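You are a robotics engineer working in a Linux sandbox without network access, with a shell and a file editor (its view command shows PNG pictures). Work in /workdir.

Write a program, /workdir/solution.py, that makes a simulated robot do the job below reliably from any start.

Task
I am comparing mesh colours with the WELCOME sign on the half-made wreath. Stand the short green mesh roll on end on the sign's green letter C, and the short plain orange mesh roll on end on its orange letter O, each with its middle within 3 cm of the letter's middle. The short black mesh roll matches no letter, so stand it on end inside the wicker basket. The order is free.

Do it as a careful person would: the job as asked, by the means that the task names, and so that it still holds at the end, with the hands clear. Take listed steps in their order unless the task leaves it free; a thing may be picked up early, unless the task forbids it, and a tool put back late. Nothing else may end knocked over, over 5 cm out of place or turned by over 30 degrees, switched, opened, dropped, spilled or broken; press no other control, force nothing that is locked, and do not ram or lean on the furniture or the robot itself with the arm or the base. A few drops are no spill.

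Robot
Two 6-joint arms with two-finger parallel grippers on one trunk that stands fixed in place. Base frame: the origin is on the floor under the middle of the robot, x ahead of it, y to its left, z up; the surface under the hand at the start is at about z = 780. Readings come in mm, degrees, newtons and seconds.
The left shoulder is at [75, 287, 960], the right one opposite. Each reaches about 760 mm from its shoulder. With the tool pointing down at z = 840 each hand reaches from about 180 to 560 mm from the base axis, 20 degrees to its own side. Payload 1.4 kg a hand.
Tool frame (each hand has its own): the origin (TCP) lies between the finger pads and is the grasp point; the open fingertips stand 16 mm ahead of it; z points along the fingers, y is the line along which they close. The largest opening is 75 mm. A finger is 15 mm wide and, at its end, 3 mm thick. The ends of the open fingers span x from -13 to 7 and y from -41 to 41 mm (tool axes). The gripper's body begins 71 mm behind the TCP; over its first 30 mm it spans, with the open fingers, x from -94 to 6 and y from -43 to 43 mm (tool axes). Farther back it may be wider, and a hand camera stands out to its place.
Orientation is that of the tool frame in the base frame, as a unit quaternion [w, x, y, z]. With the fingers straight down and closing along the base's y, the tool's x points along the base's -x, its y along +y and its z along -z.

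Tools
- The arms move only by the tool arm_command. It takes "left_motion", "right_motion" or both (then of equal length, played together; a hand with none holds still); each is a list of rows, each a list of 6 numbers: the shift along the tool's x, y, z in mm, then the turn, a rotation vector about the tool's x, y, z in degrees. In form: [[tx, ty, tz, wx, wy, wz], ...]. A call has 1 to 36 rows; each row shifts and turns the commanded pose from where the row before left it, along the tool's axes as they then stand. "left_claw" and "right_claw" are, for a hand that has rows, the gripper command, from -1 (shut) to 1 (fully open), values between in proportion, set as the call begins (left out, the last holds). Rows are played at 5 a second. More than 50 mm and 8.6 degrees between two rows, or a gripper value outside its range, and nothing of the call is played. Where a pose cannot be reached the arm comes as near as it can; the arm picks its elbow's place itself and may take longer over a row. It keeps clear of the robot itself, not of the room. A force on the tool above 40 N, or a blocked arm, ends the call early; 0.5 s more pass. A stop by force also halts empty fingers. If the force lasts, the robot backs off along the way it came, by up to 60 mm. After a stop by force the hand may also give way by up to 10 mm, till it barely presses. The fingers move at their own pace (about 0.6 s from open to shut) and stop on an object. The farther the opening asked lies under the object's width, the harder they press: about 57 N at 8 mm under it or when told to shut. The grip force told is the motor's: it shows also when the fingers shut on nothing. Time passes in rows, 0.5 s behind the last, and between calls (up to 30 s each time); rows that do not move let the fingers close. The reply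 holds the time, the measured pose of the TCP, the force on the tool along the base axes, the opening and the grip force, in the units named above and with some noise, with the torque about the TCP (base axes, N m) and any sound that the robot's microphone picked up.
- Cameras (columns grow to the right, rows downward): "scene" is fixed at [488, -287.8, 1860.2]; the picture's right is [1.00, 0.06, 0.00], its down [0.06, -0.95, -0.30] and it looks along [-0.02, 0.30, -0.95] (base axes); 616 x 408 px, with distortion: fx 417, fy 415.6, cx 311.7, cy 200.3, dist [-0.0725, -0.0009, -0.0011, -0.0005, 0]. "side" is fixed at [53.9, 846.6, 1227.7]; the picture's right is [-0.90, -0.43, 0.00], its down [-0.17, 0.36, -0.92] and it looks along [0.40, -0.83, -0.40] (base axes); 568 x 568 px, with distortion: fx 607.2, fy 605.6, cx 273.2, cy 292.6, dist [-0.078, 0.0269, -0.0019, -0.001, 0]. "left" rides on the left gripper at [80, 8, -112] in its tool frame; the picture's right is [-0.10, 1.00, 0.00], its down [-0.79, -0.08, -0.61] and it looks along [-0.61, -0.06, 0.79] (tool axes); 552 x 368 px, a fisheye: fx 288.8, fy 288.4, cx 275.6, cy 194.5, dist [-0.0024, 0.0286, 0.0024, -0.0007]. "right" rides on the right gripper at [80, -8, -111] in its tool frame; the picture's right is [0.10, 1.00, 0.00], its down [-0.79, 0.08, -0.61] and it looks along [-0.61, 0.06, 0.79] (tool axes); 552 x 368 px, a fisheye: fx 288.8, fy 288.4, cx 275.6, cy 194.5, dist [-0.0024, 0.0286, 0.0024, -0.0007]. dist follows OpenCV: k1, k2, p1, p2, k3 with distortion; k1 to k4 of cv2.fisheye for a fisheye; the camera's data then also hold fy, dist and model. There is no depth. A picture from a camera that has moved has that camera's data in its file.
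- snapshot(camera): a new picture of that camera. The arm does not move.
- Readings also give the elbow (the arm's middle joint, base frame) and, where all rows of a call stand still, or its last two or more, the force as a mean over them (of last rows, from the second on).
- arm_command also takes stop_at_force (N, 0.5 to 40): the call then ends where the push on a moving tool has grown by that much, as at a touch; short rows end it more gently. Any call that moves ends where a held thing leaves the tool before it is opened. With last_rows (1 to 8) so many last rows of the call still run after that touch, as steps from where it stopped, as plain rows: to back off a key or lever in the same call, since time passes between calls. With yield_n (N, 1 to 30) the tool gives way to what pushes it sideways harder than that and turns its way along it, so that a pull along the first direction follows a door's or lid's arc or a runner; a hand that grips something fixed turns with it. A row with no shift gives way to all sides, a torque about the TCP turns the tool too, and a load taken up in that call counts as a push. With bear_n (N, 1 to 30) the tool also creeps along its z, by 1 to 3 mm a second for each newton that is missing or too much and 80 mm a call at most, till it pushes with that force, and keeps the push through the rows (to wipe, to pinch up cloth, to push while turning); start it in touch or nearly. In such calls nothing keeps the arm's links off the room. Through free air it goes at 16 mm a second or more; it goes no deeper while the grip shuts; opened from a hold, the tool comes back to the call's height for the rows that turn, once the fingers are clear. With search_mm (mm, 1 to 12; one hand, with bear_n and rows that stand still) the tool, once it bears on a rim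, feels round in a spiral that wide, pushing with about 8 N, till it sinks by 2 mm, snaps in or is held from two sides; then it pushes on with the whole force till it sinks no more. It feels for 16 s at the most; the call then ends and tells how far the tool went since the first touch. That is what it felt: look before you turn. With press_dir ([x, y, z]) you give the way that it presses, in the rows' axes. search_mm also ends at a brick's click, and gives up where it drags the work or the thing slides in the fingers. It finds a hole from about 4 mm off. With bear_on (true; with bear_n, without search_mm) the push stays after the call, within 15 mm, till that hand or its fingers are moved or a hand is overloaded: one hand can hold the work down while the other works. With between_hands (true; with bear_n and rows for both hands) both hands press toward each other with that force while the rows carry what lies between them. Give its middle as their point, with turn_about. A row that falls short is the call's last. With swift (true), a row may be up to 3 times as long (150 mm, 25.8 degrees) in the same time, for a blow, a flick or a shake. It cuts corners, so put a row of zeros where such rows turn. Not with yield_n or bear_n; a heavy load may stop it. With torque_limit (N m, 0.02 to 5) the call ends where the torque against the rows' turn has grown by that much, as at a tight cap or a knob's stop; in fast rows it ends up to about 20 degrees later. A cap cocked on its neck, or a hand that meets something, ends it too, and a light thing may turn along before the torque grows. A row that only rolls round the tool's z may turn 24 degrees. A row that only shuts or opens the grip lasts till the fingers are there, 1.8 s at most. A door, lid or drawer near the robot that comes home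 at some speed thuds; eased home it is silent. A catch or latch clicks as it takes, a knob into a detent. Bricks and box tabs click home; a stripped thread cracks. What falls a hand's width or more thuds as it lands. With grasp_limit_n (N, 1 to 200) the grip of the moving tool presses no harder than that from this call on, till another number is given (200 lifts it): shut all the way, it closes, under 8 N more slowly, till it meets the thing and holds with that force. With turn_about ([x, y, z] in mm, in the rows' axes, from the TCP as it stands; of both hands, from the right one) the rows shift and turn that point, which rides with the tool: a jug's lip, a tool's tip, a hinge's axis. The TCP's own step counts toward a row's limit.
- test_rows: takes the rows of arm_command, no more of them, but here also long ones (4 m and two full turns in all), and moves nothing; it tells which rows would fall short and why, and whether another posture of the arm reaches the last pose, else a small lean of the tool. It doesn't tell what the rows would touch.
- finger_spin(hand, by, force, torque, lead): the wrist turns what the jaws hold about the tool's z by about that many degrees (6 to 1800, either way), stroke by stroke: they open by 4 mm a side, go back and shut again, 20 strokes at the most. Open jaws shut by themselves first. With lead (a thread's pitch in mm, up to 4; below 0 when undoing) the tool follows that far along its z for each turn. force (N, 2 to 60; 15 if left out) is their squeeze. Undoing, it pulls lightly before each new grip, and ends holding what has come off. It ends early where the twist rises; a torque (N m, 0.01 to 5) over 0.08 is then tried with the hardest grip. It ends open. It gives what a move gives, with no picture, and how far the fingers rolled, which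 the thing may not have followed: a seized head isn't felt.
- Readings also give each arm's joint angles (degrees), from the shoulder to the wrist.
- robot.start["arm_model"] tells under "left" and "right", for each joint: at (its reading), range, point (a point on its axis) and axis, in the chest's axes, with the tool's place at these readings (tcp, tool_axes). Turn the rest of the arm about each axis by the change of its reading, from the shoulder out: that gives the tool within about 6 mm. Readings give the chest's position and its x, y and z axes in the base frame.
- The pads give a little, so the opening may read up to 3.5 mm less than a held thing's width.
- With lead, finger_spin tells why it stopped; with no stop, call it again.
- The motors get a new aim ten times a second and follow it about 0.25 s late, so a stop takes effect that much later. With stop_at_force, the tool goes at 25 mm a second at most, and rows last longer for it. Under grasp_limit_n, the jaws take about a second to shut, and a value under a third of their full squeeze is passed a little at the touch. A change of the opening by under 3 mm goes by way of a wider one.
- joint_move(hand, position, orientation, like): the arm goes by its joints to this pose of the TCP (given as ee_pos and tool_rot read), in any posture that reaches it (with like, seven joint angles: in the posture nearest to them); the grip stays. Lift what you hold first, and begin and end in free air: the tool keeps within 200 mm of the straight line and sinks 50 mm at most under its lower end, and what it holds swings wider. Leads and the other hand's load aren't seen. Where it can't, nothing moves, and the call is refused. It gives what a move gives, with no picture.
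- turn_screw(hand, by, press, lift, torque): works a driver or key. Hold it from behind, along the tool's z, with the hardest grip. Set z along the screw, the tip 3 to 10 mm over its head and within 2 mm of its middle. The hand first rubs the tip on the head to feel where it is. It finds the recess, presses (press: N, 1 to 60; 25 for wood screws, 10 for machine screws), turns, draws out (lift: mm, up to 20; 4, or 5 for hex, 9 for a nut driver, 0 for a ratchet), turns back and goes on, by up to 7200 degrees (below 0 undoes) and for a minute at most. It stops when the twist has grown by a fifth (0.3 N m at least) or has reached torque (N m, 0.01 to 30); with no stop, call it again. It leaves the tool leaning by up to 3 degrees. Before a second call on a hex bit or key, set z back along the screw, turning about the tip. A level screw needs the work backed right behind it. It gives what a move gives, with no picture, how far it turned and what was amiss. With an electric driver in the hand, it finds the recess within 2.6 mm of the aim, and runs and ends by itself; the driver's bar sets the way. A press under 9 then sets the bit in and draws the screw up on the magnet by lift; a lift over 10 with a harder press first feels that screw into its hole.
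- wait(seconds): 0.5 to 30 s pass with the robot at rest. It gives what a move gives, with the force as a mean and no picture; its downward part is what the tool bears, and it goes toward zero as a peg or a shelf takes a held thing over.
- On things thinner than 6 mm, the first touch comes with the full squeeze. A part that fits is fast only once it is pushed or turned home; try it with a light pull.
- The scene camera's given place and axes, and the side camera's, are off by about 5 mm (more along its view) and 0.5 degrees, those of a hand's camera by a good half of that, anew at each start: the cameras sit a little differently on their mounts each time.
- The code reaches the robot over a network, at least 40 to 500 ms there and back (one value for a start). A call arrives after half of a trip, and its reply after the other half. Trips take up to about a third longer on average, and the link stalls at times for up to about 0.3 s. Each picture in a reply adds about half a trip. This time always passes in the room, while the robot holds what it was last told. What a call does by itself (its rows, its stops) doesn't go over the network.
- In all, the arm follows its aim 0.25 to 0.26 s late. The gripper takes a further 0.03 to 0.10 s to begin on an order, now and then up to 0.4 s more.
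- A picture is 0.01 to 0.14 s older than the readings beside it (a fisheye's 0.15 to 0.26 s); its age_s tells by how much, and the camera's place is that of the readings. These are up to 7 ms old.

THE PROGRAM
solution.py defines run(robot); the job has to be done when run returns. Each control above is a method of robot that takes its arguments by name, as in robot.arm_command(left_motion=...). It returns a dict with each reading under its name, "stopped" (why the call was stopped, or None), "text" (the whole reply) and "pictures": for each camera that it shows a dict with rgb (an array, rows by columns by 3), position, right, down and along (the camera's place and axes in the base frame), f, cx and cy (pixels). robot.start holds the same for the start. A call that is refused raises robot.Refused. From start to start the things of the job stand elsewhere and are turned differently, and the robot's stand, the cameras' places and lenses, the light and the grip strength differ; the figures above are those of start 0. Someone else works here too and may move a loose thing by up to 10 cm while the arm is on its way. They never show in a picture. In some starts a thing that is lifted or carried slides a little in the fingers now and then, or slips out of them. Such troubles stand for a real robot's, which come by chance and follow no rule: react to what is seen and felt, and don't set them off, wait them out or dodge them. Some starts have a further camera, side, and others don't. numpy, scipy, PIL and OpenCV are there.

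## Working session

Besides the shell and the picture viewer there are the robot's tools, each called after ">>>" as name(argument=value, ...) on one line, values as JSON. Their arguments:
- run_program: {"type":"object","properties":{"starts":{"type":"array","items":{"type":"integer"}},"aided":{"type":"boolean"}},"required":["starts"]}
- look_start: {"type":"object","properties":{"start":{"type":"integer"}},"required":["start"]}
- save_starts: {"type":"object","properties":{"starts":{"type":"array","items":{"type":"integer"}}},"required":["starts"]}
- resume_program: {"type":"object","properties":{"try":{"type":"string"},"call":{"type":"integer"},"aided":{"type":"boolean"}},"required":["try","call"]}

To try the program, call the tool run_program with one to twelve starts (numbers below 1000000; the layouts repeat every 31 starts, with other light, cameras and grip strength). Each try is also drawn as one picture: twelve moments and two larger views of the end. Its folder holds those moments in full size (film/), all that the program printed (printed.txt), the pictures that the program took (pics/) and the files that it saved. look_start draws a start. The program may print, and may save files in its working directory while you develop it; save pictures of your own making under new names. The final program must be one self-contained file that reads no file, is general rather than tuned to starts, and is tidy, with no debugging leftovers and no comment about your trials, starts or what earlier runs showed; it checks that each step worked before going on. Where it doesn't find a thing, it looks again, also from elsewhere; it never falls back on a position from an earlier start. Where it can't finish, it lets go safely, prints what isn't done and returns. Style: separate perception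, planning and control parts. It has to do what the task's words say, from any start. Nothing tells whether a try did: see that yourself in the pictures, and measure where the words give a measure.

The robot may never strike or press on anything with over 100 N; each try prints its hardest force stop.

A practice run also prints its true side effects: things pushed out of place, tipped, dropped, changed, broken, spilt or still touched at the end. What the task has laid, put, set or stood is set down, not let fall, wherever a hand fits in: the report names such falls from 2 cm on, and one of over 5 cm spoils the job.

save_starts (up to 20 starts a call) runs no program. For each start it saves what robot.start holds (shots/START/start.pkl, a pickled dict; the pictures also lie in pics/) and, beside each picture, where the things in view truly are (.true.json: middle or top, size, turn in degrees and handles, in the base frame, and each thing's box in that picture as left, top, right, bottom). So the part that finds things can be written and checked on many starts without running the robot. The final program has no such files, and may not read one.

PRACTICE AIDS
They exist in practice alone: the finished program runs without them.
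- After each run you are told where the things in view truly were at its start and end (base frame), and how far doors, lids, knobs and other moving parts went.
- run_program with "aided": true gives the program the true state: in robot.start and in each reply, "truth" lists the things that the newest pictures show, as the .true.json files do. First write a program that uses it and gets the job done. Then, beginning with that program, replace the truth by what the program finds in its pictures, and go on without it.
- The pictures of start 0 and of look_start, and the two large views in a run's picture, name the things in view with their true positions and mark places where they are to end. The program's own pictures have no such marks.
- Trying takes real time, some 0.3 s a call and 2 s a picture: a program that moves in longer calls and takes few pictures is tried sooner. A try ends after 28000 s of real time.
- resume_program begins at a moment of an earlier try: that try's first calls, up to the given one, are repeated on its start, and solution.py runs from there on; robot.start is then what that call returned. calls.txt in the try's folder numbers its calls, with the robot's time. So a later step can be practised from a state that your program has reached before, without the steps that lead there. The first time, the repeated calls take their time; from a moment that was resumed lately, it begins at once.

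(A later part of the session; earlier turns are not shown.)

```bash
cd /workdir && cat parts/2_planning.py
```

```text
# --------------------------------------------------------------------------------------
# Planning
# --------------------------------------------------------------------------------------

GRIP_DEPTH = 30.0        # the TCP's distance from the roll's upper end
GRIP_AHEAD = 5.0         # the roll's axis lies this far ahead of the TCP
GRIP_PITCHES = {6: 2.0, 10: 0.5, 15: 0.0, 25: 0.0, 35: 0.5, 45: 0.3, 55: 0.0, 65: 0.0, 80: 0.3,
                100: 1.0, 115: 1.0, 130: 1.0, 150: 1.0, -45: 1.0, -30: 1.0, -10: 1.0}    # with costs
HOVER = 62.0             # from a grasp up to where the fingers are clear of the roll
LIFT = 32.0              # a carried roll's height over what it passes
ROOMY, TIGHT = 45.0, 6.0    # clearances that cost nothing, and that are just allowed
LETTER_SPREAD = 11.0     # each roll keeps this far off its letter's middle, for the fingers' sake
LETTER_AIM, LETTER_ACCEPT = 22.0, 26.0
CLEAR_Z = TABLE_Z + 190  # with the TCP this high, a steep hand passes over everything
# Polar poses (see Space.polar) of the left hand, with the bearing counted from the sign's.
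SIGN_VIEWS = np.array([[400, 30, 1030, 20, -30, 75], [650, 15, 1030, -20, 30, 35],
                       [600, -15, 1030, 40, -30, 45], [400, -30, 1070, 20, 30, 55]], float)
AWKWARD = 14.0           # beyond this cost a roll is rather moved in two steps


def beyond(*excesses):
    """Signed distance to a box or cylinder, from the excess over its half size in each direction."""
    return (np.sqrt(sum(np.maximum(e, 0) ** 2 for e in excesses))
            + np.minimum(np.maximum.reduce(excesses), 0))


def block_distance(xy, z, half, top):
    return beyond(np.abs(xy[..., 0]) - half[0], np.abs(xy[..., 1]) - half[1], z - top)


def roll_distance(roll, points):
    offset = points - roll.centre
    along = offset @ roll.axis
    across = np.sqrt(np.maximum(norm(offset) ** 2 - along ** 2, 0))
    return beyond(across - ROLL_RADIUS, np.abs(along) - ROLL_LENGTH / 2)


def basket_wall_distance(basket, points):
    z = points[..., 2]
    flare = np.clip((z - TABLE_Z) / (BASKET_RIM_Z - TABLE_Z), 0, 1)[..., None]
    half = BASKET_FOOT_HALF + flare * (BASKET_RIM_HALF - BASKET_FOOT_HALF)
    corner = 25.0
    excess = np.abs(basket.to_own(points)) - half + corner
    outside = beyond(excess[..., 0], excess[..., 1]) - corner
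    return beyond(np.abs(outside + BASKET_WALL / 2) - BASKET_WALL / 2, z - BASKET_RIM_Z)


class Space:
    """The room that one arm has among the things, the trunk and the other arm."""

    def __init__(self, chain, world, other_arm):
        self.chain, self.world = chain, world
        centres, radii = other_arm
        self.other_centres, self.other_radii = centres[::3], radii[::3] + 20

    def clearance(self, q, load=None):
        """The least gap in each posture. Gaps to surfaces of well-known height count for more."""
        world = self.world
        points, radii = self.chain.balls(q, OPEN_WIDTH if load is None else 2 * ROLL_RADIUS, load)
        xy, z = points[..., :2], points[..., 2]
        gaps = [(1.5, z - TABLE_Z - 2),
                (1.3, beyond(np.abs(xy[..., 0] - 57) - 118, np.abs(xy[..., 1]) - 420, np.abs(z - 865) - 30)),
                (1.0, norm(xy - [-30, 0]) - 30)]
        gaps += [(1.0, roll_distance(roll, points)) for roll in world.rolls.values()]
        if world.basket is not None:
            gaps.append((1.2, basket_wall_distance(world.basket, points)))
        if world.sign is not None:
            own = world.sign.to_own(points)
            gaps.append((1.5, block_distance(own, z, SIGN_HALF, SIGN_Z)))
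            gaps.append((1.5, block_distance(own, z, [170, 112], SIGN_Z - 8)))    # wire frame
            gaps.append((1.0, block_distance(own - [-175, 135], z, [105, 95], TABLE_Z + 110)))    # curls
        gaps += [(1.0, norm(points - c) - r) for c, r in zip(self.other_centres, self.other_radii)]
        return np.min([weight * (gap - radii).min(-1) for weight, gap in gaps], 0)

    def rate(self, poses, load=None):
        """Joint angles, margins to their limits and clearances (-inf out of reach) of poses."""
        q, margin = self.chain.joints(poses)
        clearance = np.full(margin.shape, -np.inf)
        if (margin >= 0).any():
            clearance[margin >= 0] = self.clearance(q[margin >= 0], load)
        return q, margin, clearance

    def admits(self, grasp):
        """Whether the hand can come down to a grasp without touching anything else."""
        q, margin = self.chain.joints(np.array([grasp, self.above(grasp, HOVER)]))
        return margin.min() > -Chain.LEEWAY and self.clearance(q).min() > TIGHT / 2

    def above(self, poses, height):
        """The poses raised, and drawn back or tilted up as little as the arm's reach needs."""
        poses = raised(poses, height)
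        back = unit(self.chain.base[:2] - poses[..., :2])
        for _ in range(8 + int(height) // 6):
            q, _ = self.chain.joints(poses)
            poses[..., :2] += 2.5 * back * (q[..., 2:3] < Chain.LOWEST[2] + 0.5)
            poses[..., 5] -= 1.5 * (q[..., 3] > Chain.HIGHEST[3] - 1)
        return poses

    def polar(self, poses):
        """Poses as radius and bearing from the shoulder, with the heading against the bearing."""
        out = poses.copy()
        xy = poses[..., :2] - self.chain.base[:2]
        out[..., 0], out[..., 1] = norm(xy), atan2(xy[..., 1], xy[..., 0])
        out[..., 3] = wrap(poses[..., 3] - out[..., 1])
        return out

    def cartesian(self, polar):
        out = polar.copy()
        out[..., :2] = self.chain.base[:2] + polar[..., :1] * turn(2, polar[..., 1])[..., :2, 0]
        out[..., 3] = polar[..., 3] + polar[..., 1]
        return out

    def route(self, start, goal, load=None):
        """The cheapest way between two poses as (poses, cost), or None.

        Cost grows with length, with nearness to things, and with the height of a carried roll.
        """
        postures = np.clip(self.chain.joints(np.array([start, goal]))[0], Chain.LOWEST + 0.3, Chain.HIGHEST - 0.3)
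        ends, end_clearance = self.polar(self.chain.pose(postures)), self.clearance(postures, load).min()
        random = np.random.default_rng(0)
        for count in (0, 36, 80):
            nodes = np.vstack([ends, self.waypoints(ends, count, random)]) if count else ends
            first, second = np.triu_indices(len(nodes), 1)
            lengths = travel(self.cartesian(nodes[first]), self.cartesian(nodes[second])) + 1
            steps = np.ceil(lengths / 20).astype(int) + 1
            edge = np.repeat(np.arange(len(steps)), steps)
            share = (np.arange(len(edge)) - (np.cumsum(steps) - steps)[edge] + 0.5) / steps[edge]
            polar = nodes[first][edge] + share[:, None] * (nodes[second] - nodes[first])[edge]
            _, _, clearance = self.rate(self.cartesian(polar), load)
            if not count and clearance.min() < min(end_clearance - 2, ROOMY):
                continue
            toll = 1 + 3 * crowding(clearance, min(TIGHT, end_clearance - 2))
            if load is not None:
                toll += np.maximum(polar[:, 2] - ends[:, 2].min(), 0) / 40
            graph = np.zeros((len(nodes), len(nodes)))
            graph[first, second] = np.bincount(edge, toll) * lengths / steps + 30
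            costs, previous = dijkstra(graph, directed=False, indices=1, return_predecessors=True)
            if np.isfinite(costs[0]):
                way, node = [ends[:1]], 0
                while node != 1:
                    way.append(np.linspace(nodes[node], nodes[previous[node]], 41)[1:])
                    node = previous[node]
                return self.cartesian(np.vstack(way)), costs[0]
        return None

    def waypoints(self, ends, count, random):
        """Polar poses over both ends of a way, and scattered round the line between them."""
        over = [self.polar(self.above(self.cartesian(ends), height)) for height in (45, 90, 140)]
        share = random.uniform(0, 1, (count, 3))[:, [0, 0, 0, 1, 2, 2]]
        scattered = ends[0] + share * (ends[1] - ends[0])
        scattered += random.normal(0, [70, 15, 0, 20, 0, 0], (count, 6))
        scattered[::2, 2] += random.uniform(0, 170, len(scattered[::2]))
        nodes = np.vstack(over + [scattered])
        return nodes[self.chain.joints(self.cartesian(nodes))[1] >= 0]

    def best_grasps(self, rolls, grip):
        """For each of the rolls, the cost and the pose of the best way to hold it with this grip."""
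        spins = turn(2, np.arange(-180, 180, 6.0)) @ swing(grip.axis, UP)
        spins = np.concatenate([spins, turn(0, 180.0) @ spins])
        axes = np.array([swing(UP, roll.axis) for roll in rolls])[:, None] @ spins
        poses = as_pose(np.array([roll.centre for roll in rolls])[:, None] - axes @ grip.centre, axes)
        q, _, clearance = self.rate(poses)
        fine = clearance > TIGHT
        if fine.any():
            clearance[fine] = np.minimum(clearance[fine], self.rate(self.above(poses[fine], HOVER))[2])
        margins = np.minimum(q - Chain.LOWEST, Chain.HIGHEST - q)
        costs = crowding(clearance, TIGHT) + (q[..., 4] / 60) ** 2 + (q[..., 5] / 90) ** 2
        costs += (ramp(margins, 8, 0) ** 2).sum(-1) + (poses[..., 4] / 15) ** 2
        best = costs.argmin(1)
        return costs.min(1), poses[np.arange(len(rolls)), best]

    def look_pose(self, grasp):
        """A pose over a grasp, clear of all standing rolls, from which the hand sees the place."""
        pose = grasp.copy()
        pose[2], pose[5] = CLEAR_Z, np.clip(pose[5], 45, 90)
        return self.above(raised(pose, -150), 150)

    def sign_views(self, place):
        """Poses from which the hand sees a far place, with the wrist turned in different ways."""
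        side = self.chain.side
        polar = SIGN_VIEWS * [1, side, 1, side, side, 1]
        polar[:, 1] += atan2(*(place - self.chain.base[:2])[::-1])
        return self.cartesian(polar)


def crowding(clearance, least):
    """The cost of passing so near to something."""
    return np.where(clearance > least, (np.clip(ROOMY - clearance, 0, 60) / 16) ** 3, np.inf)


def travel(start, end):
    """About how far the parts of the hand move between poses."""
    return norm(end[..., :3] - start[..., :3]) + 2.5 * norm(wrap(end[..., 3:] - start[..., 3:]))


def nominal_grip(pitch):
    """A standing roll, in the axes of a tool that holds it at this pitch."""
    roll = Roll(np.array([GRIP_AHEAD, 0, GRIP_DEPTH - ROLL_LENGTH / 2]), UP)
    return roll.in_tool(np.array([0, 0, 0, 0, 0, pitch], float))


GRIPS = [(nominal_grip(pitch), cost) for pitch, cost in GRIP_PITCHES.items()]


def pose_for(grip, roll, near):
    """The pose closest to `near` in which a roll held as `grip` comes to be where `roll` is."""
    axes = tool_axes(near)
    held_axis = axes @ grip.axis
    axes = swing(held_axis, roll.axis * np.sign(held_axis @ roll.axis)) @ axes
    return as_pose(roll.centre - axes @ grip.centre, axes)


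def is_done(world, colour):
    roll = world.rolls.get(colour)
    if roll is None or not roll.stands:
        return False
    if colour == "black":
        return world.basket is not None and (
            np.abs(world.basket.to_own(roll.centre)) < BASKET_FOOT_HALF - ROLL_RADIUS).all()
    return world.sign is not None and (
        norm(world.sign.to_own(roll.centre) - LETTER_OF[colour]) < LETTER_ACCEPT)


def free_of_rolls(world, spots, gap):
    """Which of these places for a roll keep the gap to all others."""
    points = np.array([[spot.centre + t * spot.axis for t in (-45, 0, 45)] for spot in spots])
    free = np.ones(len(spots), bool)
    for roll in world.rolls.values():
        free &= roll_distance(roll, points).min(1) > ROLL_RADIUS + gap
    return free


def goal_spots(world, colour):
    """The places where a roll may end, and their costs."""
    if colour == "black":
        own = lattice(45, 15, 15).reshape(-1, 2)
        costs = norm(own / [30, 15]) ** 2
        spots = [Roll.on_end(xy, BASKET_FLOOR_Z) for xy in world.basket.to_base(own)]
    else:
        letter = LETTER_OF[colour]
        outward = np.sign(letter[0] - np.mean(list(LETTER_OF.values()), 0)[0])
        middle = world.sign.to_base(letter)
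        inward = unit(min((Chain(hand).base[:2] - middle for hand in HANDS), key=norm))
        spots, costs = [], []
        # A letter at the end of the arm's reach is met a little short, or with the foot first.
        for spread, short, tilt in product(LETTER_SPREAD - np.arange(0, 9, 4), range(0, 22, 3), (0, 2, 4, 6)):
            if np.hypot(spread, short) <= LETTER_AIM:
                axis = np.append(np.sin(np.radians(tilt)) * inward, np.cos(np.radians(tilt)))
                xy = world.sign.to_base(letter + [outward * spread, -short])
                spots.append(Roll.on_end(xy, SIGN_Z, axis))
                costs.append(((LETTER_SPREAD - spread) / 2.5) ** 2 + (short / 5) ** 2 + (tilt / 2.5) ** 2)
    return spots, np.where(free_of_rolls(world.without(colour), spots, 12), costs, np.inf)


def staging_spots(world, roll):
    """Free places to put a roll down and take it anew: between the things, so on the table."""
    taken = [(world.sign, SIGN_HALF + 20)] + [(world.basket, BASKET_RIM_HALF)] * (world.basket is not None)
    corners = [other.centre[:2] for other in (roll, *world.rolls.values())]
    corners += [*world.sign.to_base(SIGN_HALF * [[1, -1], [-1, -1]]), *(frame.origin for frame, _ in taken)]
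    xy = np.mean(corners, 0) + lattice(400, 600, 50).reshape(-1, 2)
    xy = xy[Delaunay(corners).find_simplex(xy) >= 0]
    for frame, half in taken:
        xy = xy[(np.abs(frame.to_own(xy)) > half + (70 if roll.stands else 110)).any(1)]
    spots = [Roll.on_end(p, TABLE_Z) for p in xy]
    if not roll.stands:
        spots += [Roll.lying(p, TABLE_Z, heading) for p in xy[::2] for heading in (0, 45, 90, 135)]
    free = free_of_rolls(world, spots, 50) if spots else []
    return [spot for spot, is_free in zip(spots, free) if is_free]


@dataclass
class Transfer:
    """One roll, taken by one hand and put down at a spot."""
    cost: float
    colour: str
    hand: str
    grip: Roll
    pick: np.ndarray
    place: np.ndarray
    spot: Roll
    to_goal: bool = True


def carry_height(world, roll):
    """How far a roll is lifted off its place, or held over it, at the ends of its way."""
    in_basket = world.surface_z(roll.centre) == BASKET_FLOOR_Z
    return LIFT + in_basket * (BASKET_RIM_Z - BASKET_FLOOR_Z)


def transfers(spaces, colour, roll, spots, spot_costs):
    """The best transfer to any of the spots, for each hand and grip that allows one."""
    for hand, space in spaces.items():
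        for grip, grip_cost in GRIPS:
            (pick_cost,), (pick,) = space.best_grasps([roll], grip)
            if np.isfinite(pick_cost):
                costs, places = space.best_grasps(spots, grip)
                costs += spot_costs + pick_cost + grip_cost
                i = costs.argmin()
                if np.isfinite(costs[i]):
                    yield Transfer(costs[i], colour, hand, grip, pick, places[i], spots[i])


def onward_costs(spaces, starts, spots, spot_costs):
    """For each start, the cost of the best transfer from there to any of the spots."""
    best = np.full(len(starts), np.inf)
    for space in spaces.values():
        for grip, grip_cost in GRIPS:
            place_cost = (space.best_grasps(spots, grip)[0] + spot_costs).min()
            if np.isfinite(place_cost):
                best = np.minimum(best, space.best_grasps(starts, grip)[0] + place_cost + grip_cost)
    return best


def best_carried(world, spaces, candidates):
    """Of the cheapest candidates, the best one with its way from pick to place counted in."""
    best = None
    for plan in sorted(candidates, key=lambda plan: plan.cost)[:4]:
        if best is not None and plan.cost + 3 > best.cost:
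            break
        space = spaces[plan.hand]
        found = space.route(space.above(plan.pick, carry_height(world, world.rolls[plan.colour])),
                            space.above(plan.place, carry_height(world, plan.spot)),
                            plan.grip)
        if found is not None and (best is None or plan.cost + found[1] / 400 < best.cost):
            best = replace(plan, cost=plan.cost + found[1] / 400)
    return best


def plan_transfer(world, spaces, colour):
    """The next transfer for a roll: to its goal, or else to a place from which it can get there."""
    roll = world.rolls[colour]
    spots, spot_costs = goal_spots(world, colour)
    best = best_carried(world, spaces, transfers(spaces, colour, roll, spots, spot_costs))
    stages = staging_spots(world.without(colour), roll) if best is None or best.cost > AWKWARD else []
    if stages:
        costs = onward_costs(spaces, stages, spots, spot_costs) + AWKWARD / 2
        staged = best_carried(world, spaces, transfers(spaces, colour, roll, stages, costs))
        if best is None or (staged is not None and staged.cost < best.cost):
            best = staged and replace(staged, to_goal=False)
    return best


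def amend(plan, space, anywhere):
    """A transfer under way, fitted to the present grip and world. Failing that, to any free place."""
    world, origin = space.world, plan.grip.from_tool(plan.pick)
    free = [origin, *staging_spots(world, origin)]
    choices = [goal_spots(world, plan.colour) if plan.to_goal else ([plan.spot], 0),
               (free, [norm(spot.centre - origin.centre) / 100 for spot in free])]
    for spots, spot_costs in choices[anywhere:]:
        costs, places = space.best_grasps(spots, plan.grip)
        costs += spot_costs
        if np.isfinite(costs.min()):
            return replace(plan, place=places[costs.argmin()], spot=spots[costs.argmin()])
    raise Trouble(f"there is no free place for the {plan.colour} roll")


def placing_cost(world, spaces, colour):
    spots, spot_costs = goal_spots(world, colour)
    return min((space.best_grasps(spots, grip)[0] + spot_costs).min()
               for space in spaces.values() for grip, _ in GRIPS)


def choose_transfer(world, colours, spaces_in):
    """The transfer to do next: an easy one that does not block the way to the other letter."""
    rated = []
    for colour in colours:
        plan = plan_transfer(world, spaces_in(world.without(colour)), colour)
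        if plan is None:
            continue
        rating = plan.cost
        for other in set(colours) & set(LETTER_OF) - {colour} if colour in LETTER_OF else ():
            after = replace(world, rolls={**world.rolls, colour: plan.spot})
            rating += min(placing_cost(after, spaces_in(after.without(other)), other), 100) - 3
        rated.append((rating, plan))
    return min(rated, key=lambda item: item[0])[1] if rated else None
```

```bash
cd /workdir && cat parts/3_control.py parts/4_job.py dev/harness.py
```

```text
# --------------------------------------------------------------------------------------
# Control
# --------------------------------------------------------------------------------------

FAST, CARRY, SLOW = 42.0, 26.0, 12.0    # top speeds, in mm a row
BEARING_LAG = 7.0                       # a hand this far above its aim rests on something


class Link:
    """The calls to the robot, and its latest readings."""

    def __init__(self, robot):
        self.robot, self.readings = robot, dict(robot.start)

    def call(self, name, **arguments):
        try:
            reply = getattr(self.robot, name)(**arguments)
        except self.robot.Refused as refusal:
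            raise Trouble(f"{name} was refused: {refusal}") from None
        self.readings.update(reply)
        return reply


class Arm:
    """Moves one arm along given poses, with the joints' friction allowed for."""
    FRICTION_LAG = np.array([0.18, 0.6, 0.5, 0.43, 0.3, 0.22])
    SAG = np.array([0, 0.1, 0.2, -0.13, 0, 0])
    REST = [[0.0] * 6]

    def __init__(self, link, hand):
        self.link, self.hand = link, hand
        self.chain = self.as_read = Chain(hand)    # calibration replaces the first
        self.aim = self.joints           # the posture wanted
        self.sent = None                 # the posture commanded, while it is known
        self.direction = np.zeros(6)     # which way each joint moved last, -1 to 1

    @property
    def joints(self):
        return self.chain.from_reading(self.link.readings[f"{self.hand}_joint angles"])

    @property
    def pose(self):
        return self.chain.pose(self.joints)

    @property
    def aimed_pose(self):
        return self.chain.pose(self.aim)

    @property
    def width(self):
        return self.link.readings[f"{self.hand}_gripper_width"]

    @property
    def holds(self):
        return 2 * ROLL_RADIUS - 12 < self.width < 2 * ROLL_RADIUS + 8

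    def balls(self):
        return self.chain.balls(self.joints, self.width)

    def anchor(self):
        """Rows are relative, so command the present posture outright to know where they begin."""
        self.aim = self.sent = self.joints
        self.direction = np.zeros(6)
        places, _, tool = self.as_read.links(self.sent)
        try:
            self.link.call("joint_move", hand=self.hand, position=places[-1].tolist(),
                           orientation=np.roll(Rotation.from_matrix(tool).as_quat(), 1).tolist(),
                           like=self.chain.to_reading(self.sent).tolist())
        except Trouble as trouble:
            print(f"{trouble}; going on from the posture as read")

    def play(self, rows, **options):
        reply = self.link.call("arm_command", **{f"{self.hand}_motion": rows}, **options)
        if reply["stopped"] or "out of reach" in reply["text"]:
            self.aim, self.sent = self.joints, None
            raise Trouble(f"the {self.hand} arm stopped: {reply['stopped'] or 'out of reach'}")

    def follow(self, poses, speed):
        """Move through closely spaced poses, easing in and out."""
        if self.sent is None:
            self.anchor()
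        path = np.vstack([self.aim, self.chain.joints(poses)[0]])
        path[1:] = np.clip(path[1:], Chain.LOWEST - Chain.LEEWAY, Chain.HIGHEST + Chain.LEEWAY)
        places, _, tools = self.chain.links(path)
        turns = np.degrees(Rotation.from_matrix(np.swapaxes(tools[:-1], 1, 2) @ tools[1:]).magnitude())
        durations = np.maximum(norm(np.diff(places[-1], axis=0)) / speed, turns / 6.5)
        durations = np.maximum(durations, np.abs(np.diff(path, axis=0)).max(1) / 12)
        clock = np.concatenate([[0], np.cumsum(durations + 1e-6)])
        cuts = np.linspace(0, clock[-1], int(clock[-1] // 30) + 2)
        for begin, end in zip(cuts, cuts[1:]):
            count = int(np.ceil(end - begin)) + 3 * (end - begin > 1)
            rise = np.arange(1, count + 1) / 4
            pace = np.cumsum(np.minimum(np.minimum(rise, rise[::-1]), 1))
            times = begin + (end - begin) * pace / pace[-1]
            self.play(self.rows(np.column_stack([np.interp(times, clock, q) for q in path.T])))

    def rows(self, postures):
        """The rows that take the arm through these postures."""
        sent = [self.sent]
        for posture in postures:
            self.direction = np.clip(self.direction + 3 * (posture - self.aim) / self.FRICTION_LAG, -1, 1)
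            self.aim = posture
            sent.append(posture - self.SAG + self.direction * self.FRICTION_LAG)
        self.sent = sent[-1]
        places, _, tools = self.as_read.links(np.array(sent))
        back = np.swapaxes(tools[:-1], 1, 2)
        shifts = np.einsum("nij,nj->ni", back, np.diff(places[-1], axis=0))
        return np.hstack([shifts, Rotation.from_matrix(back @ tools[1:]).as_rotvec(degrees=True)]).tolist()

    def move_straight(self, pose, speed=SLOW):
        start = self.aimed_pose
        step = np.concatenate([pose[:3] - start[:3], wrap(pose[3:] - start[3:])])
        self.follow(np.linspace(start, start + step, 21)[1:], speed)

    def reach(self, pose, speed=SLOW):
        """Move straight to a pose, and make up for where the soft joints come to rest."""
        self.move_straight(pose, speed)
        for _ in range(2):
            miss = pose[:3] - self.pose[:3]
            if not 3 < norm(miss) < 14:
                break
            self.move_straight(self.aimed_pose + np.append(0.8 * miss, np.zeros(3)))
        if norm(pose[:3] - self.pose[:3]) >= 14:
            raise Trouble(f"the {self.hand} hand did not get to its place")

    def touch_down(self, pose, farthest):
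        """Lower what is held to a pose and on until it bears the hand, then stop pressing."""
        for depth in np.arange(0, farthest, 4):
            self.move_straight(raised(pose, -depth))
            lag = self.pose[2] - self.aimed_pose[2]
            if lag > BEARING_LAG:
                self.move_straight(raised(self.aimed_pose, lag - 3))
                return
        raise Trouble("nothing to stand the roll on was felt")

    def set_claw(self, value):
        self.play(self.REST * 3, **{f"{self.hand}_claw": value})


# --------------------------------------------------------------------------------------
# The job
# --------------------------------------------------------------------------------------

# Postures of the left arm, mirrored for the right, in which it is out of the way and sees the table.
LOOKOUT = np.array([24.0, -22, 94, 76, -34, 68])
OTHER_LOOKOUT = np.array([-10.0, -26, 100, 82, 15, -30])
MOST_TRANSFERS = 14


class Job:
    def __init__(self, robot):
        self.link = Link(robot)
        self.arms = {hand: Arm(self.link, hand) for hand in HANDS}
        self.eyes = Eyes(self.link, self.arms)
        self.world = World()
        self.left_to_do = list(ERRANDS)

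    def run(self):
        self.calibrate()
        earlier_shots, troubled = self.eyes.first_shots, False
        for count in range(MOST_TRANSFERS + 1):
            missing = self.look_round(earlier_shots, troubled)
            self.left_to_do = [c for c in ERRANDS if c in missing or not is_done(self.world, c)]
            possible = [c for c in self.left_to_do
                        if c not in missing and ("sign" if c in LETTER_OF else "basket") not in missing]
            plan = choose_transfer(self.world, possible, self.spaces)
            if count == MOST_TRANSFERS or (plan is None and (troubled or not self.left_to_do)):
                return
            earlier_shots, troubled = [], plan is None or not self.transfer(plan)

    def spaces(self, world):
        return {hand: Space(self.arms[hand].chain, world, self.arms[other].balls())
                for hand, other in (HANDS, HANDS[::-1])}

    def space(self, arm, ignoring=None):
        return self.spaces(self.world.without(ignoring))[arm.hand]

    def go(self, arm, goal, load=None):
        found = self.space(arm).route(arm.aimed_pose, goal, load)
        if found is None:
            raise Trouble(f"there is no free way for the {arm.hand} arm")
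        arm.follow(found[0], FAST if load is None else CARRY)

    def rise(self, arm, height):
        arm.move_straight(self.space(arm).above(arm.aimed_pose, height))

    def withdraw(self, lookout=LOOKOUT):
        """Take both hands straight up out of the things, and then out of the way."""
        for arm in self.arms.values():
            posture = lookout * [arm.chain.side, 1, 1, 1, arm.chain.side, arm.chain.side]
            if np.abs(arm.joints - posture).max() > 3:
                if arm.aimed_pose[2] < CLEAR_Z - 25:
                    self.rise(arm, CLEAR_Z - arm.aimed_pose[2])
                self.go(arm, arm.chain.pose(posture))

    def calibrate(self):
        """Show the sign to both hands from several sides, to learn where the hands truly are."""
        self.withdraw()
        shots = []
        for aside in (0, 150, -150):
            fixed = self.eyes.shoot(*(name for name in self.eyes.rig.cameras if name not in HANDS))
            sign = self.eyes.spot_sign(fixed + shots)
            toward = (TABLE_MIDDLE if sign is None else sign.origin) + [0, aside]
            shots = [shot for arm in self.arms.values() for shot in self.tour(arm, toward)]
            sign = sign or self.eyes.spot_sign(shots)
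            if sign and (found := fit_to_sign(self.eyes.rig, sign, fixed + shots)):
                self.eyes.rig, self.world.sign = found
                for hand, arm in self.arms.items():
                    arm.chain = self.eyes.rig.chains[hand]
                return
        raise Trouble("the sign was not found")

    def tour(self, arm, toward):
        arm.set_claw(1)
        shots = []
        for pose in self.space(arm).sign_views(toward):
            self.go(arm, pose)
            shots += self.eyes.shoot(arm.hand)
        self.withdraw()
        return shots

    def look_round(self, earlier_shots, thorough):
        """Survey the table, from a second place too if need be, and tell what does not show."""
        shots = earlier_shots + self.eyes.shoot()
        missing = [] if thorough else self.eyes.survey(self.world, shots)
        if thorough or missing:
            self.withdraw(OTHER_LOOKOUT)
            missing = self.eyes.survey(self.world, shots + self.eyes.shoot())
            self.withdraw()
        return missing

    def transfer(self, plan):
        """Carry out a plan, end with empty hands out of the way, and tell whether all went well."""
        arm = self.arms[plan.hand]
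        try:
            self.pick(arm, plan)
            self.world.rolls[plan.colour] = self.deliver(arm, plan)
            arm.set_claw(1)
            self.rise(arm, HOVER + 8)
            self.confirm(arm, plan.colour)
            return True
        except Trouble as trouble:
            print(f"While moving the {plan.colour} roll: {trouble}.")
            self.let_go(arm, plan.colour)
            return False
        finally:
            self.withdraw()

    def let_go(self, arm, colour):
        """Open the hand, after setting down right here what it has lifted."""
        if arm.holds and colour not in self.world.rolls:
            with suppress(Trouble):
                arm.touch_down(arm.aimed_pose, arm.pose[2] - TABLE_Z)
        arm.set_claw(1)

    def confirm(self, arm, colour):
        expected = self.world.rolls[colour]
        seen = self.eyes.close_up(arm, colour, expected, resting_spread(expected.guess))
        if seen is None:
            raise Trouble("it does not show where it is expected")
        self.world.rolls[colour] = seen
        return seen

    def aim_grasp(self, arm, plan):
        """The planned grasp, moved to where the hand now sees the roll."""
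        grasp = pose_for(plan.grip, self.confirm(arm, plan.colour), plan.pick)
        if norm(grasp[:3] - plan.pick[:3]) > 25 or not self.space(arm, plan.colour).admits(grasp):
            raise Trouble("the planned grasp does not suit how things now stand")
        return grasp

    def pick(self, arm, plan):
        """Take hold of the roll, looking at it anew at each stage of the approach, and lift it."""
        self.go(arm, self.space(arm).look_pose(plan.pick))
        self.eyes.glance(self.world)
        self.go(arm, self.space(arm).above(self.aim_grasp(arm, plan), HOVER))
        grasp = self.aim_grasp(arm, plan)
        arm.reach(self.space(arm).above(grasp, HOVER))
        arm.reach(grasp)
        grasp = self.aim_grasp(arm, plan)
        if norm(grasp[:3] - arm.pose[:3]) > 4:
            arm.reach(grasp)
        arm.set_claw(-1)
        if not arm.holds:
            raise Trouble("the fingers did not close on it")
        self.rise(arm, carry_height(self.world, self.world.rolls.pop(plan.colour)))

    def check_grip(self, arm, plan):
        """The plan, with the grip brought up to date if the roll has slid in the fingers."""
        expected = plan.grip.from_tool(arm.pose)
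        spread = held_spread(expected, arm.pose)
        seen = (self.eyes.close_up(arm, plan.colour, expected, spread)
                or self.eyes.close_up(arm, plan.colour, expected, 3 * spread))
        if not arm.holds:
            raise Trouble("it is no longer in the fingers")
        if seen is None or seen.distance_to(expected) < 12:
            return plan
        return replace(plan, grip=seen.in_tool(arm.pose))

    def deliver(self, arm, plan):
        """Carry the roll until it rests on its spot, or else on a free one, and tell where it rests."""
        for attempt in range(7):
            anywhere = attempt > 4
            try:
                plan = amend(self.check_grip(arm, plan), self.space(arm), anywhere)
                place = plan.place
                self.go(arm, self.space(arm).above(place, carry_height(self.world, plan.spot)), plan.grip)
                self.eyes.glance(self.world)
                plan = amend(self.check_grip(arm, plan), self.space(arm), anywhere)
                if travel(place, plan.place) > 15:
                    continue
                arm.reach(raised(plan.place, 12))
                arm.touch_down(raised(arm.aimed_pose, -12), 36)
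                plan = self.check_grip(arm, plan)
                rest = plan.grip.from_tool(arm.pose)
                if rest.distance_to(plan.spot) < 20:
                    return plan.spot
                raise Trouble("it does not rest as planned")
            except Trouble as trouble:
                if not arm.holds:
                    raise
                print(f"Trying again to set the {plan.colour} roll down: {trouble}.")
                self.rise(arm, np.clip(plan.place[2] + carry_height(self.world, plan.spot) - arm.pose[2], 10, 120))
        raise Trouble("it could not be brought to rest")


def run(robot):
    job = Job(robot)
    try:
        job.run()
    except Trouble as trouble:
        print(f"Stopped: {trouble}.")
    for colour in job.left_to_do:
        print(f"Not done: the {colour} roll was not seen standing {ERRANDS[colour]}.")
    if not job.left_to_do:
        print("Done: all three rolls stand in their places.")


# ---- practice harness (not part of the final program)
import pickle as _pickle, time as _time
LOG, TRUE, NO_SIDE = [], {}, False
np.set_printoptions(precision=1, suppress=True, linewidth=200)
class _Recorder:
    def __init__(self, robot):
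        self._r, self.Refused, self.start = robot, robot.Refused, robot.start
        if NO_SIDE: self.start = {**robot.start, 'pictures': {k: v for k, v in robot.start['pictures'].items() if k != 'side'}}
        self._last = {}
        self._note('start', {}, robot.start)
    def _note(self, name, args, r):
        self._last.update({k: v for k, v in r.items() if k.startswith(('left_', 'right_', 'time_s'))})
        for t in r.get('truth') or []: TRUE[t['name']] = t
        LOG.append({**self._last, **r, 'call': name, 'args': args, 'true': {k: v for k, v in TRUE.items() if 'narrow' in k or 'basket' in k or 'welcome' in k}})
    def __getattr__(self, name):
        def call(**args):
            r = getattr(self._r, name)(**args)
            self._note(name, args, r)
            return r
        return call
_play = Arm.play
def _logged_play(self, rows, **o):
    aim = self.aim.copy()
    try: _play(self, rows, **o)
    finally: LOG[-1].update(hand=self.hand, aim=aim)
Arm.play = _logged_play
import sys as _sys
_shoot = Eyes.shoot
def _logged_shoot(self, *names):
    n = len(LOG); shots = _shoot(self, *names)
    f = _sys._getframe(1); stack = []
    while f and f.f_code.co_name != 'run': stack += [f.f_code.co_name] * (f.f_code.co_name not in stack + ['g']); f = f.f_back
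    for r in LOG[n + 1:]:
        r.update(tag='/'.join(stack[::-1]), group=n, chains={h: (a.chain.offsets, a.chain.base - a.as_read.base) for h, a in self.arms.items()},
                 cams={k: (c.position, c.axes) for k, c in self.rig.cameras.items()})
    return shots
Eyes.shoot = _logged_shoot
DBG = []
def _tr(c):
    t = TRUE.get(f'narrow {c} mesh roll')
    return t and np.array(t['centre'])
def _world_line(w):
    o = ['%s %s%s' % (c, r.centre - (0 if _tr(c) is None else _tr(c)), '' if r.stands else ' LYING %.0f' % atan2(r.axis[1], r.axis[0])) for c, r in w.rolls.items()]
    if w.basket: o.append('basket %s' % (np.r_[w.basket.origin - TRUE['basket']['top'][:2], wrap(2 * (w.basket.yaw - TRUE['basket']['yaw'])) / 2] if 'basket' in TRUE else np.r_[w.basket.origin, w.basket.yaw]))
    return ' '.join(o) + ' sign %s' % np.r_[w.sign.origin - TRUE.get('welcome sign', {'centre': [0, 0]})['centre'][:2], w.sign.yaw]
def _wrap(cls, name, after):
    f = getattr(cls, name)
    def g(self, *a):
        import copy
        DBG.clear(); before = copy.deepcopy([x for x in a if isinstance(x, (World, Transfer))])
        r = f(self, *a); after(self, a, r, before); return r
    setattr(cls, name, g)
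def _after_survey(tag):
    def after(self, a, r, before):
        import dataclasses
        LOG[-1].update(world_before=dataclasses.asdict(before[0]), world=dataclasses.asdict(a[0]))
        print(len(LOG) - 1, tag, r, _world_line(a[0]), '|', ' / '.join(' '.join('%.1f' % x[1] for x in d) for d in DBG))
    return after
_wrap(Eyes, 'survey', _after_survey('survey')); _wrap(Eyes, 'glance', _after_survey('glance'))
def _after_close(self, a, r, before):
    LOG[-1].update(colour=a[1], guess=a[2].guess, spread=a[3], seen=r and r.guess)
    B = turn(2, a[0].pose[3])
    print(len(LOG) - 1, ' close', LOG[-1]['tag'].split('/')[1], a[1], '%.2f' % DBG[-1], r and 'moved %.1f %s tilt %s' % (r.distance_to(a[2]), (r.centre - a[2].centre) @ B, np.degrees((r.axis - a[2].axis) @ B)), r and _tr(a[1]) is not None and 'err %s' % ((r.centre - _tr(a[1])) @ B))
_wrap(Eyes, 'close_up', _after_close)
_transfer = Job.transfer
def transfer(self, plan):
    print(len(LOG) - 1, 'PLAN', plan.colour, plan.hand, round(plan.cost, 1), plan.pick, plan.place, plan.to_goal, self.world.sign.to_own(plan.spot.foot))
    return _transfer(self, plan)
Job.transfer = transfer
_run = run
def run(robot):
    t = _time.process_time()
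    import contextlib, io
    out = io.StringIO()
    try:
        with contextlib.redirect_stdout(out): _run(_Recorder(robot))
    finally:
        open('out.txt', 'w').write(out.getvalue()); print('\n'.join(l[:150] for l in out.getvalue().strip().split('\n') if not l[:1].isdigit()))
        _pickle.dump(LOG, open('log.pkl', 'wb'))
        print('cpu %.0f s, %d pictures' % (_time.process_time() - t, sum(len(r['pictures']) for r in LOG)))
```

>>> run_program(starts=[115,120,132,134,150,137,122,116], aided=true)

```text
start 115: the program ran to its end; ended at 335 s after 174 calls; force stops 0; side effects: none; picture: runs/015_start115/film.png
truly, at the start (base frame, mm): narrow black mesh roll middle [488.0, -83.0, 850.0], turned -14.0 degrees; basket top [459.0, 229.0, 789.0], turned 162.0 degrees; narrow green mesh roll middle [457.0, -179.0, 850.0], turned 102.0 degrees; welcome sign middle [813.0, -178.0, 801.0], turned -84.0 degrees; narrow orange mesh roll middle [360.0, -433.0, 850.0], turned -174.0 degrees; sign face top [824.0, -299.0, 803.0], turned -85.0 degrees; narrow white mesh roll middle [367.0, -550.0, 850.0], turned -90.0 degrees; curl basket middle [459.0, 229.0, 826.0], turned 162.0 degrees
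truly, at the end (base frame, mm): narrow black mesh roll middle [463.0, 231.0, 859.0], turned 46.0 degrees; basket top [459.0, 229.0, 789.0], turned 162.0 degrees; narrow green mesh roll middle [813.0, -167.0, 873.0], turned 96.0 degrees; welcome sign middle [813.0, -178.0, 801.0], turned -84.0 degrees; narrow orange mesh roll middle [813.0, -254.0, 873.0], turned -114.0 degrees; sign face top [824.0, -299.0, 803.0], turned -85.0 degrees; narrow white mesh roll middle [367.0, -550.0, 850.0], turned -90.0 degrees; curl basket middle [459.0, 229.0, 826.0], turned 162.0 degrees
Done: all three rolls stand in their places.
cpu 124 s, 75 pictures

start 120: the program ran to its end; ended at 386 s after 177 calls; force stops 0; side effects: none; picture: runs/015_start120/film.png
truly, at the start (base frame, mm): narrow black mesh roll middle [327.0, 129.0, 850.0], turned -93.0 degrees; basket top [374.0, 496.0, 788.0], turned 106.0 degrees; narrow green mesh roll middle [306.0, 54.0, 850.0], turned 176.0 degrees; welcome sign middle [763.0, 22.0, 801.0], turned -84.0 degrees; narrow orange mesh roll middle [384.0, -70.0, 850.0], turned -78.0 degrees; sign face top [774.0, -99.0, 803.0], turned -85.0 degrees; narrow white mesh roll middle [385.0, -258.0, 850.0], turned -90.0 degrees; curl basket middle [374.0, 496.0, 825.0], turned 106.0 degrees
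truly, at the end (base frame, mm): narrow black mesh roll middle [373.0, 490.0, 858.0], turned 32.0 degrees; narrow green mesh roll middle [762.0, 32.0, 873.0], turned -153.0 degrees; welcome sign middle [763.0, 22.0, 801.0], turned -84.0 degrees; narrow orange mesh roll middle [775.0, -50.0, 873.0], turned -96.0 degrees; sign face top [774.0, -99.0, 803.0], turned -85.0 degrees; narrow white mesh roll middle [385.0, -258.0, 850.0], turned -90.0 degrees; curl basket middle [374.0, 496.0, 825.0], turned 106.0 degrees
Done: all three rolls stand in their places.
cpu 134 s, 75 pictures

start 132: the program ran to its end; ended at 338 s after 172 calls; force stops 0; side effects: none; picture: runs/015_start132/film.png
truly, at the start (base frame, mm): narrow black mesh roll middle [495.0, -29.0, 850.0], turned -59.0 degrees; basket top [376.0, 251.0, 788.0], turned 61.0 degrees; narrow green mesh roll middle [334.0, -33.0, 850.0], turned -70.0 degrees; welcome sign middle [763.0, -28.0, 801.0], turned -84.0 degrees; narrow orange mesh roll middle [446.0, -255.0, 850.0], turned -89.0 degrees; sign face top [774.0, -149.0, 803.0], turned -85.0 degrees; curl basket middle [376.0, 251.0, 825.0], turned 61.0 degrees; narrow white mesh roll middle [385.0, -451.0, 850.0], turned -90.0 degrees
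truly, at the end (base frame, mm): narrow black mesh roll middle [377.0, 247.0, 858.0], turned -35.0 degrees; basket top [376.0, 251.0, 788.0], turned 61.0 degrees; narrow green mesh roll middle [753.0, -18.0, 873.0], turned -51.0 degrees; welcome sign middle [763.0, -28.0, 801.0], turned -84.0 degrees; narrow orange mesh roll middle [766.0, -103.0, 873.0], turned -86.0 degrees; sign face top [774.0, -149.0, 803.0], turned -85.0 degrees; narrow white mesh roll middle [385.0, -451.0, 850.0], turned -90.0 degrees; curl basket middle [376.0, 251.0, 825.0], turned 61.0 degrees
Done: all three rolls stand in their places.
cpu 135 s, 75 pictures

start 134: the program ran to its end; ended at 397 s after 190 calls; force stops 0; side effects: none; picture: runs/015_start134/film.png
truly, at the start (base frame, mm): narrow black mesh roll middle [363.0, -249.0, 850.0], turned 97.0 degrees; basket top [425.0, 84.0, 788.0], turned 127.0 degrees; narrow green mesh roll middle [464.0, -265.0, 850.0], turned 90.0 degrees; welcome sign middle [813.0, -178.0, 801.0], turned -84.0 degrees; narrow orange mesh roll middle [352.0, -372.0, 850.0], turned 20.0 degrees; sign face top [824.0, -299.0, 803.0], turned -85.0 degrees; curl basket middle [425.0, 84.0, 825.0], turned 127.0 degrees; narrow white mesh roll middle [435.0, -662.0, 850.0], turned -90.0 degrees
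truly, at the end (base frame, mm): narrow black mesh roll middle [416.0, 90.0, 858.0], turned 151.0 degrees; basket top [425.0, 84.0, 788.0], turned 127.0 degrees; narrow green mesh roll middle [799.0, -170.0, 873.0], turned 92.0 degrees; welcome sign middle [813.0, -178.0, 801.0], turned -84.0 degrees; narrow orange mesh roll middle [816.0, -250.0, 873.0], turned 9.0 degrees; sign face top [824.0, -299.0, 803.0], turned -85.0 degrees; curl basket middle [425.0, 84.0, 825.0], turned 127.0 degrees; narrow white mesh roll middle [435.0, -662.0, 850.0], turned -90.0 degrees
Done: all three rolls stand in their places.
cpu 191 s, 85 pictures

start 150: the program ran to its end; ended at 432 s after 161 calls; force stops 0; side effects: none; picture: runs/015_start150/film.png
truly, at the start (base frame, mm): narrow black mesh roll middle [450.0, 49.0, 850.0], turned -84.0 degrees; basket top [335.0, 270.0, 788.0], turned -53.0 degrees; narrow green mesh roll middle [453.0, -116.0, 851.0], turned -71.0 degrees; welcome sign middle [713.0, -78.0, 801.0], turned -84.0 degrees; narrow orange mesh roll middle [431.0, -329.0, 850.0], turned -3.0 degrees; sign face top [725.0, -199.0, 803.0], turned -85.0 degrees; narrow white mesh roll middle [367.0, -450.0, 850.0], turned -90.0 degrees; curl basket middle [335.0, 270.0, 825.0], turned -53.0 degrees; flat striped mesh piece middle [562.0, 600.0, 782.0], its own corners [[467.0, 727.0, 787.0], [467.0, 473.0, 790.0], [657.0, 473.0, 790.0], [657.0, 727.0, 787.0]], 100% lying open
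truly, at the end (base frame, mm): narrow black mesh roll middle [334.0, 264.0, 858.0], turned -59.0 degrees; basket top [335.0, 270.0, 788.0], turned -53.0 degrees; narrow green mesh roll middle [453.0, -116.0, 851.0], turned -71.0 degrees; welcome sign middle [713.0, -78.0, 801.0], turned -84.0 degrees; narrow orange mesh roll middle [724.0, -153.0, 873.0], turned 21.0 degrees; sign face top [725.0, -199.0, 803.0], turned -85.0 degrees; narrow white mesh roll middle [367.0, -450.0, 850.0], turned -90.0 degrees; curl basket middle [335.0, 270.0, 825.0], turned -53.0 degrees
Not done: the green roll was not seen standing on the letter C.
cpu 269 s, 72 pictures

start 137: the program ran to its end; ended at 450 s after 221 calls; force stops 0; side effects: none; picture: runs/015_start137/film.png
truly, at the start (base frame, mm): narrow black mesh roll middle [418.0, 39.0, 850.0], turned 169.0 degrees; basket top [362.0, 459.0, 788.0], turned -116.0 degrees; narrow green mesh roll middle [314.0, 115.0, 850.0], turned -46.0 degrees; welcome sign middle [763.0, 22.0, 801.0], turned -84.0 degrees; narrow orange mesh roll middle [337.0, 17.0, 850.0], turned -91.0 degrees; sign face top [774.0, -99.0, 803.0], turned -85.0 degrees; narrow white mesh roll middle [385.0, -300.0, 850.0], turned -90.0 degrees; curl basket middle [362.0, 459.0, 825.0], turned -116.0 degrees
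truly, at the end (base frame, mm): narrow black mesh roll middle [361.0, 455.0, 858.0], turned -162.0 degrees; narrow green mesh roll middle [765.0, 30.0, 873.0], turned -9.0 degrees; welcome sign middle [763.0, 22.0, 801.0], turned -84.0 degrees; narrow orange mesh roll middle [751.0, -58.0, 873.0], turned -140.0 degrees; sign face top [774.0, -99.0, 803.0], turned -85.0 degrees; narrow white mesh roll middle [385.0, -300.0, 850.0], turned -90.0 degrees; curl basket middle [362.0, 459.0, 825.0], turned -116.0 degrees
Done: all three rolls stand in their places.
cpu 201 s, 94 pictures

start 122: the program ran to its end; ended at 321 s after 181 calls; force stops 0; side effects: none; picture: runs/015_start122/film.png
truly, at the start (base frame, mm): narrow black mesh roll middle [346.0, 254.0, 850.0], turned -9.0 degrees; basket top [419.0, 531.0, 788.0], turned 46.0 degrees; narrow green mesh roll middle [528.0, 274.0, 850.0], turned 126.0 degrees; welcome sign middle [813.0, 222.0, 801.0], turned -84.0 degrees; narrow orange mesh roll middle [405.0, 48.0, 850.0], turned 89.0 degrees; sign face top [825.0, 101.0, 803.0], turned -85.0 degrees; narrow white mesh roll middle [435.0, -208.0, 850.0], turned -90.0 degrees; curl basket middle [419.0, 531.0, 825.0], turned 46.0 degrees
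truly, at the end (base frame, mm): narrow black mesh roll middle [424.0, 534.0, 858.0], turned 44.0 degrees; narrow green mesh roll middle [806.0, 223.0, 873.0], turned 103.0 degrees; welcome sign middle [813.0, 222.0, 801.0], turned -84.0 degrees; narrow orange mesh roll middle [817.0, 147.0, 873.0], turned 107.0 degrees; sign face top [825.0, 101.0, 803.0], turned -85.0 degrees; narrow white mesh roll middle [435.0, -208.0, 850.0], turned -90.0 degrees; curl basket middle [419.0, 531.0, 825.0], turned 46.0 degrees
Done: all three rolls stand in their places.
cpu 127 s, 81 pictures

start 116: the program ran to its end; ended at 380 s after 151 calls; force stops 0; side effects: none; picture: runs/015_start116/film.png
truly, at the start (base frame, mm): narrow black mesh roll middle [336.0, 142.0, 850.0], turned -16.0 degrees; basket top [321.0, 468.0, 788.0], turned 1.0 degrees; narrow green mesh roll middle [258.0, 110.0, 850.0], turned -5.0 degrees; welcome sign middle [713.0, 22.0, 801.0], turned -84.0 degrees; narrow orange mesh roll middle [410.0, -75.0, 850.0], turned 110.0 degrees; sign face top [725.0, -99.0, 803.0], turned -85.0 degrees; narrow white mesh roll middle [335.0, -296.0, 850.0], turned -90.0 degrees; curl basket middle [321.0, 468.0, 825.0], turned 1.0 degrees; tied mesh curl middle [726.0, 258.0, 824.0], its own corners [[708.0, 318.0, 803.0], [774.0, 231.0, 826.0], [759.0, 216.0, 824.0], [670.0, 272.0, 812.0]], 82% lying open
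truly, at the end (base frame, mm): narrow black mesh roll middle [321.0, 467.0, 858.0], turned 9.0 degrees; basket top [321.0, 468.0, 788.0], turned 1.0 degrees; narrow green mesh roll middle [258.0, 110.0, 850.0], turned -5.0 degrees; welcome sign middle [713.0, 22.0, 801.0], turned -84.0 degrees; narrow orange mesh roll middle [719.0, -50.0, 873.0], turned 92.0 degrees; sign face top [725.0, -99.0, 803.0], turned -85.0 degrees; narrow white mesh roll middle [335.0, -296.0, 850.0], turned -90.0 degrees; curl basket middle [321.0, 468.0, 825.0], turned 1.0 degrees
Not done: the green roll was not seen standing on the letter C.
cpu 204 s, 68 pictures
```

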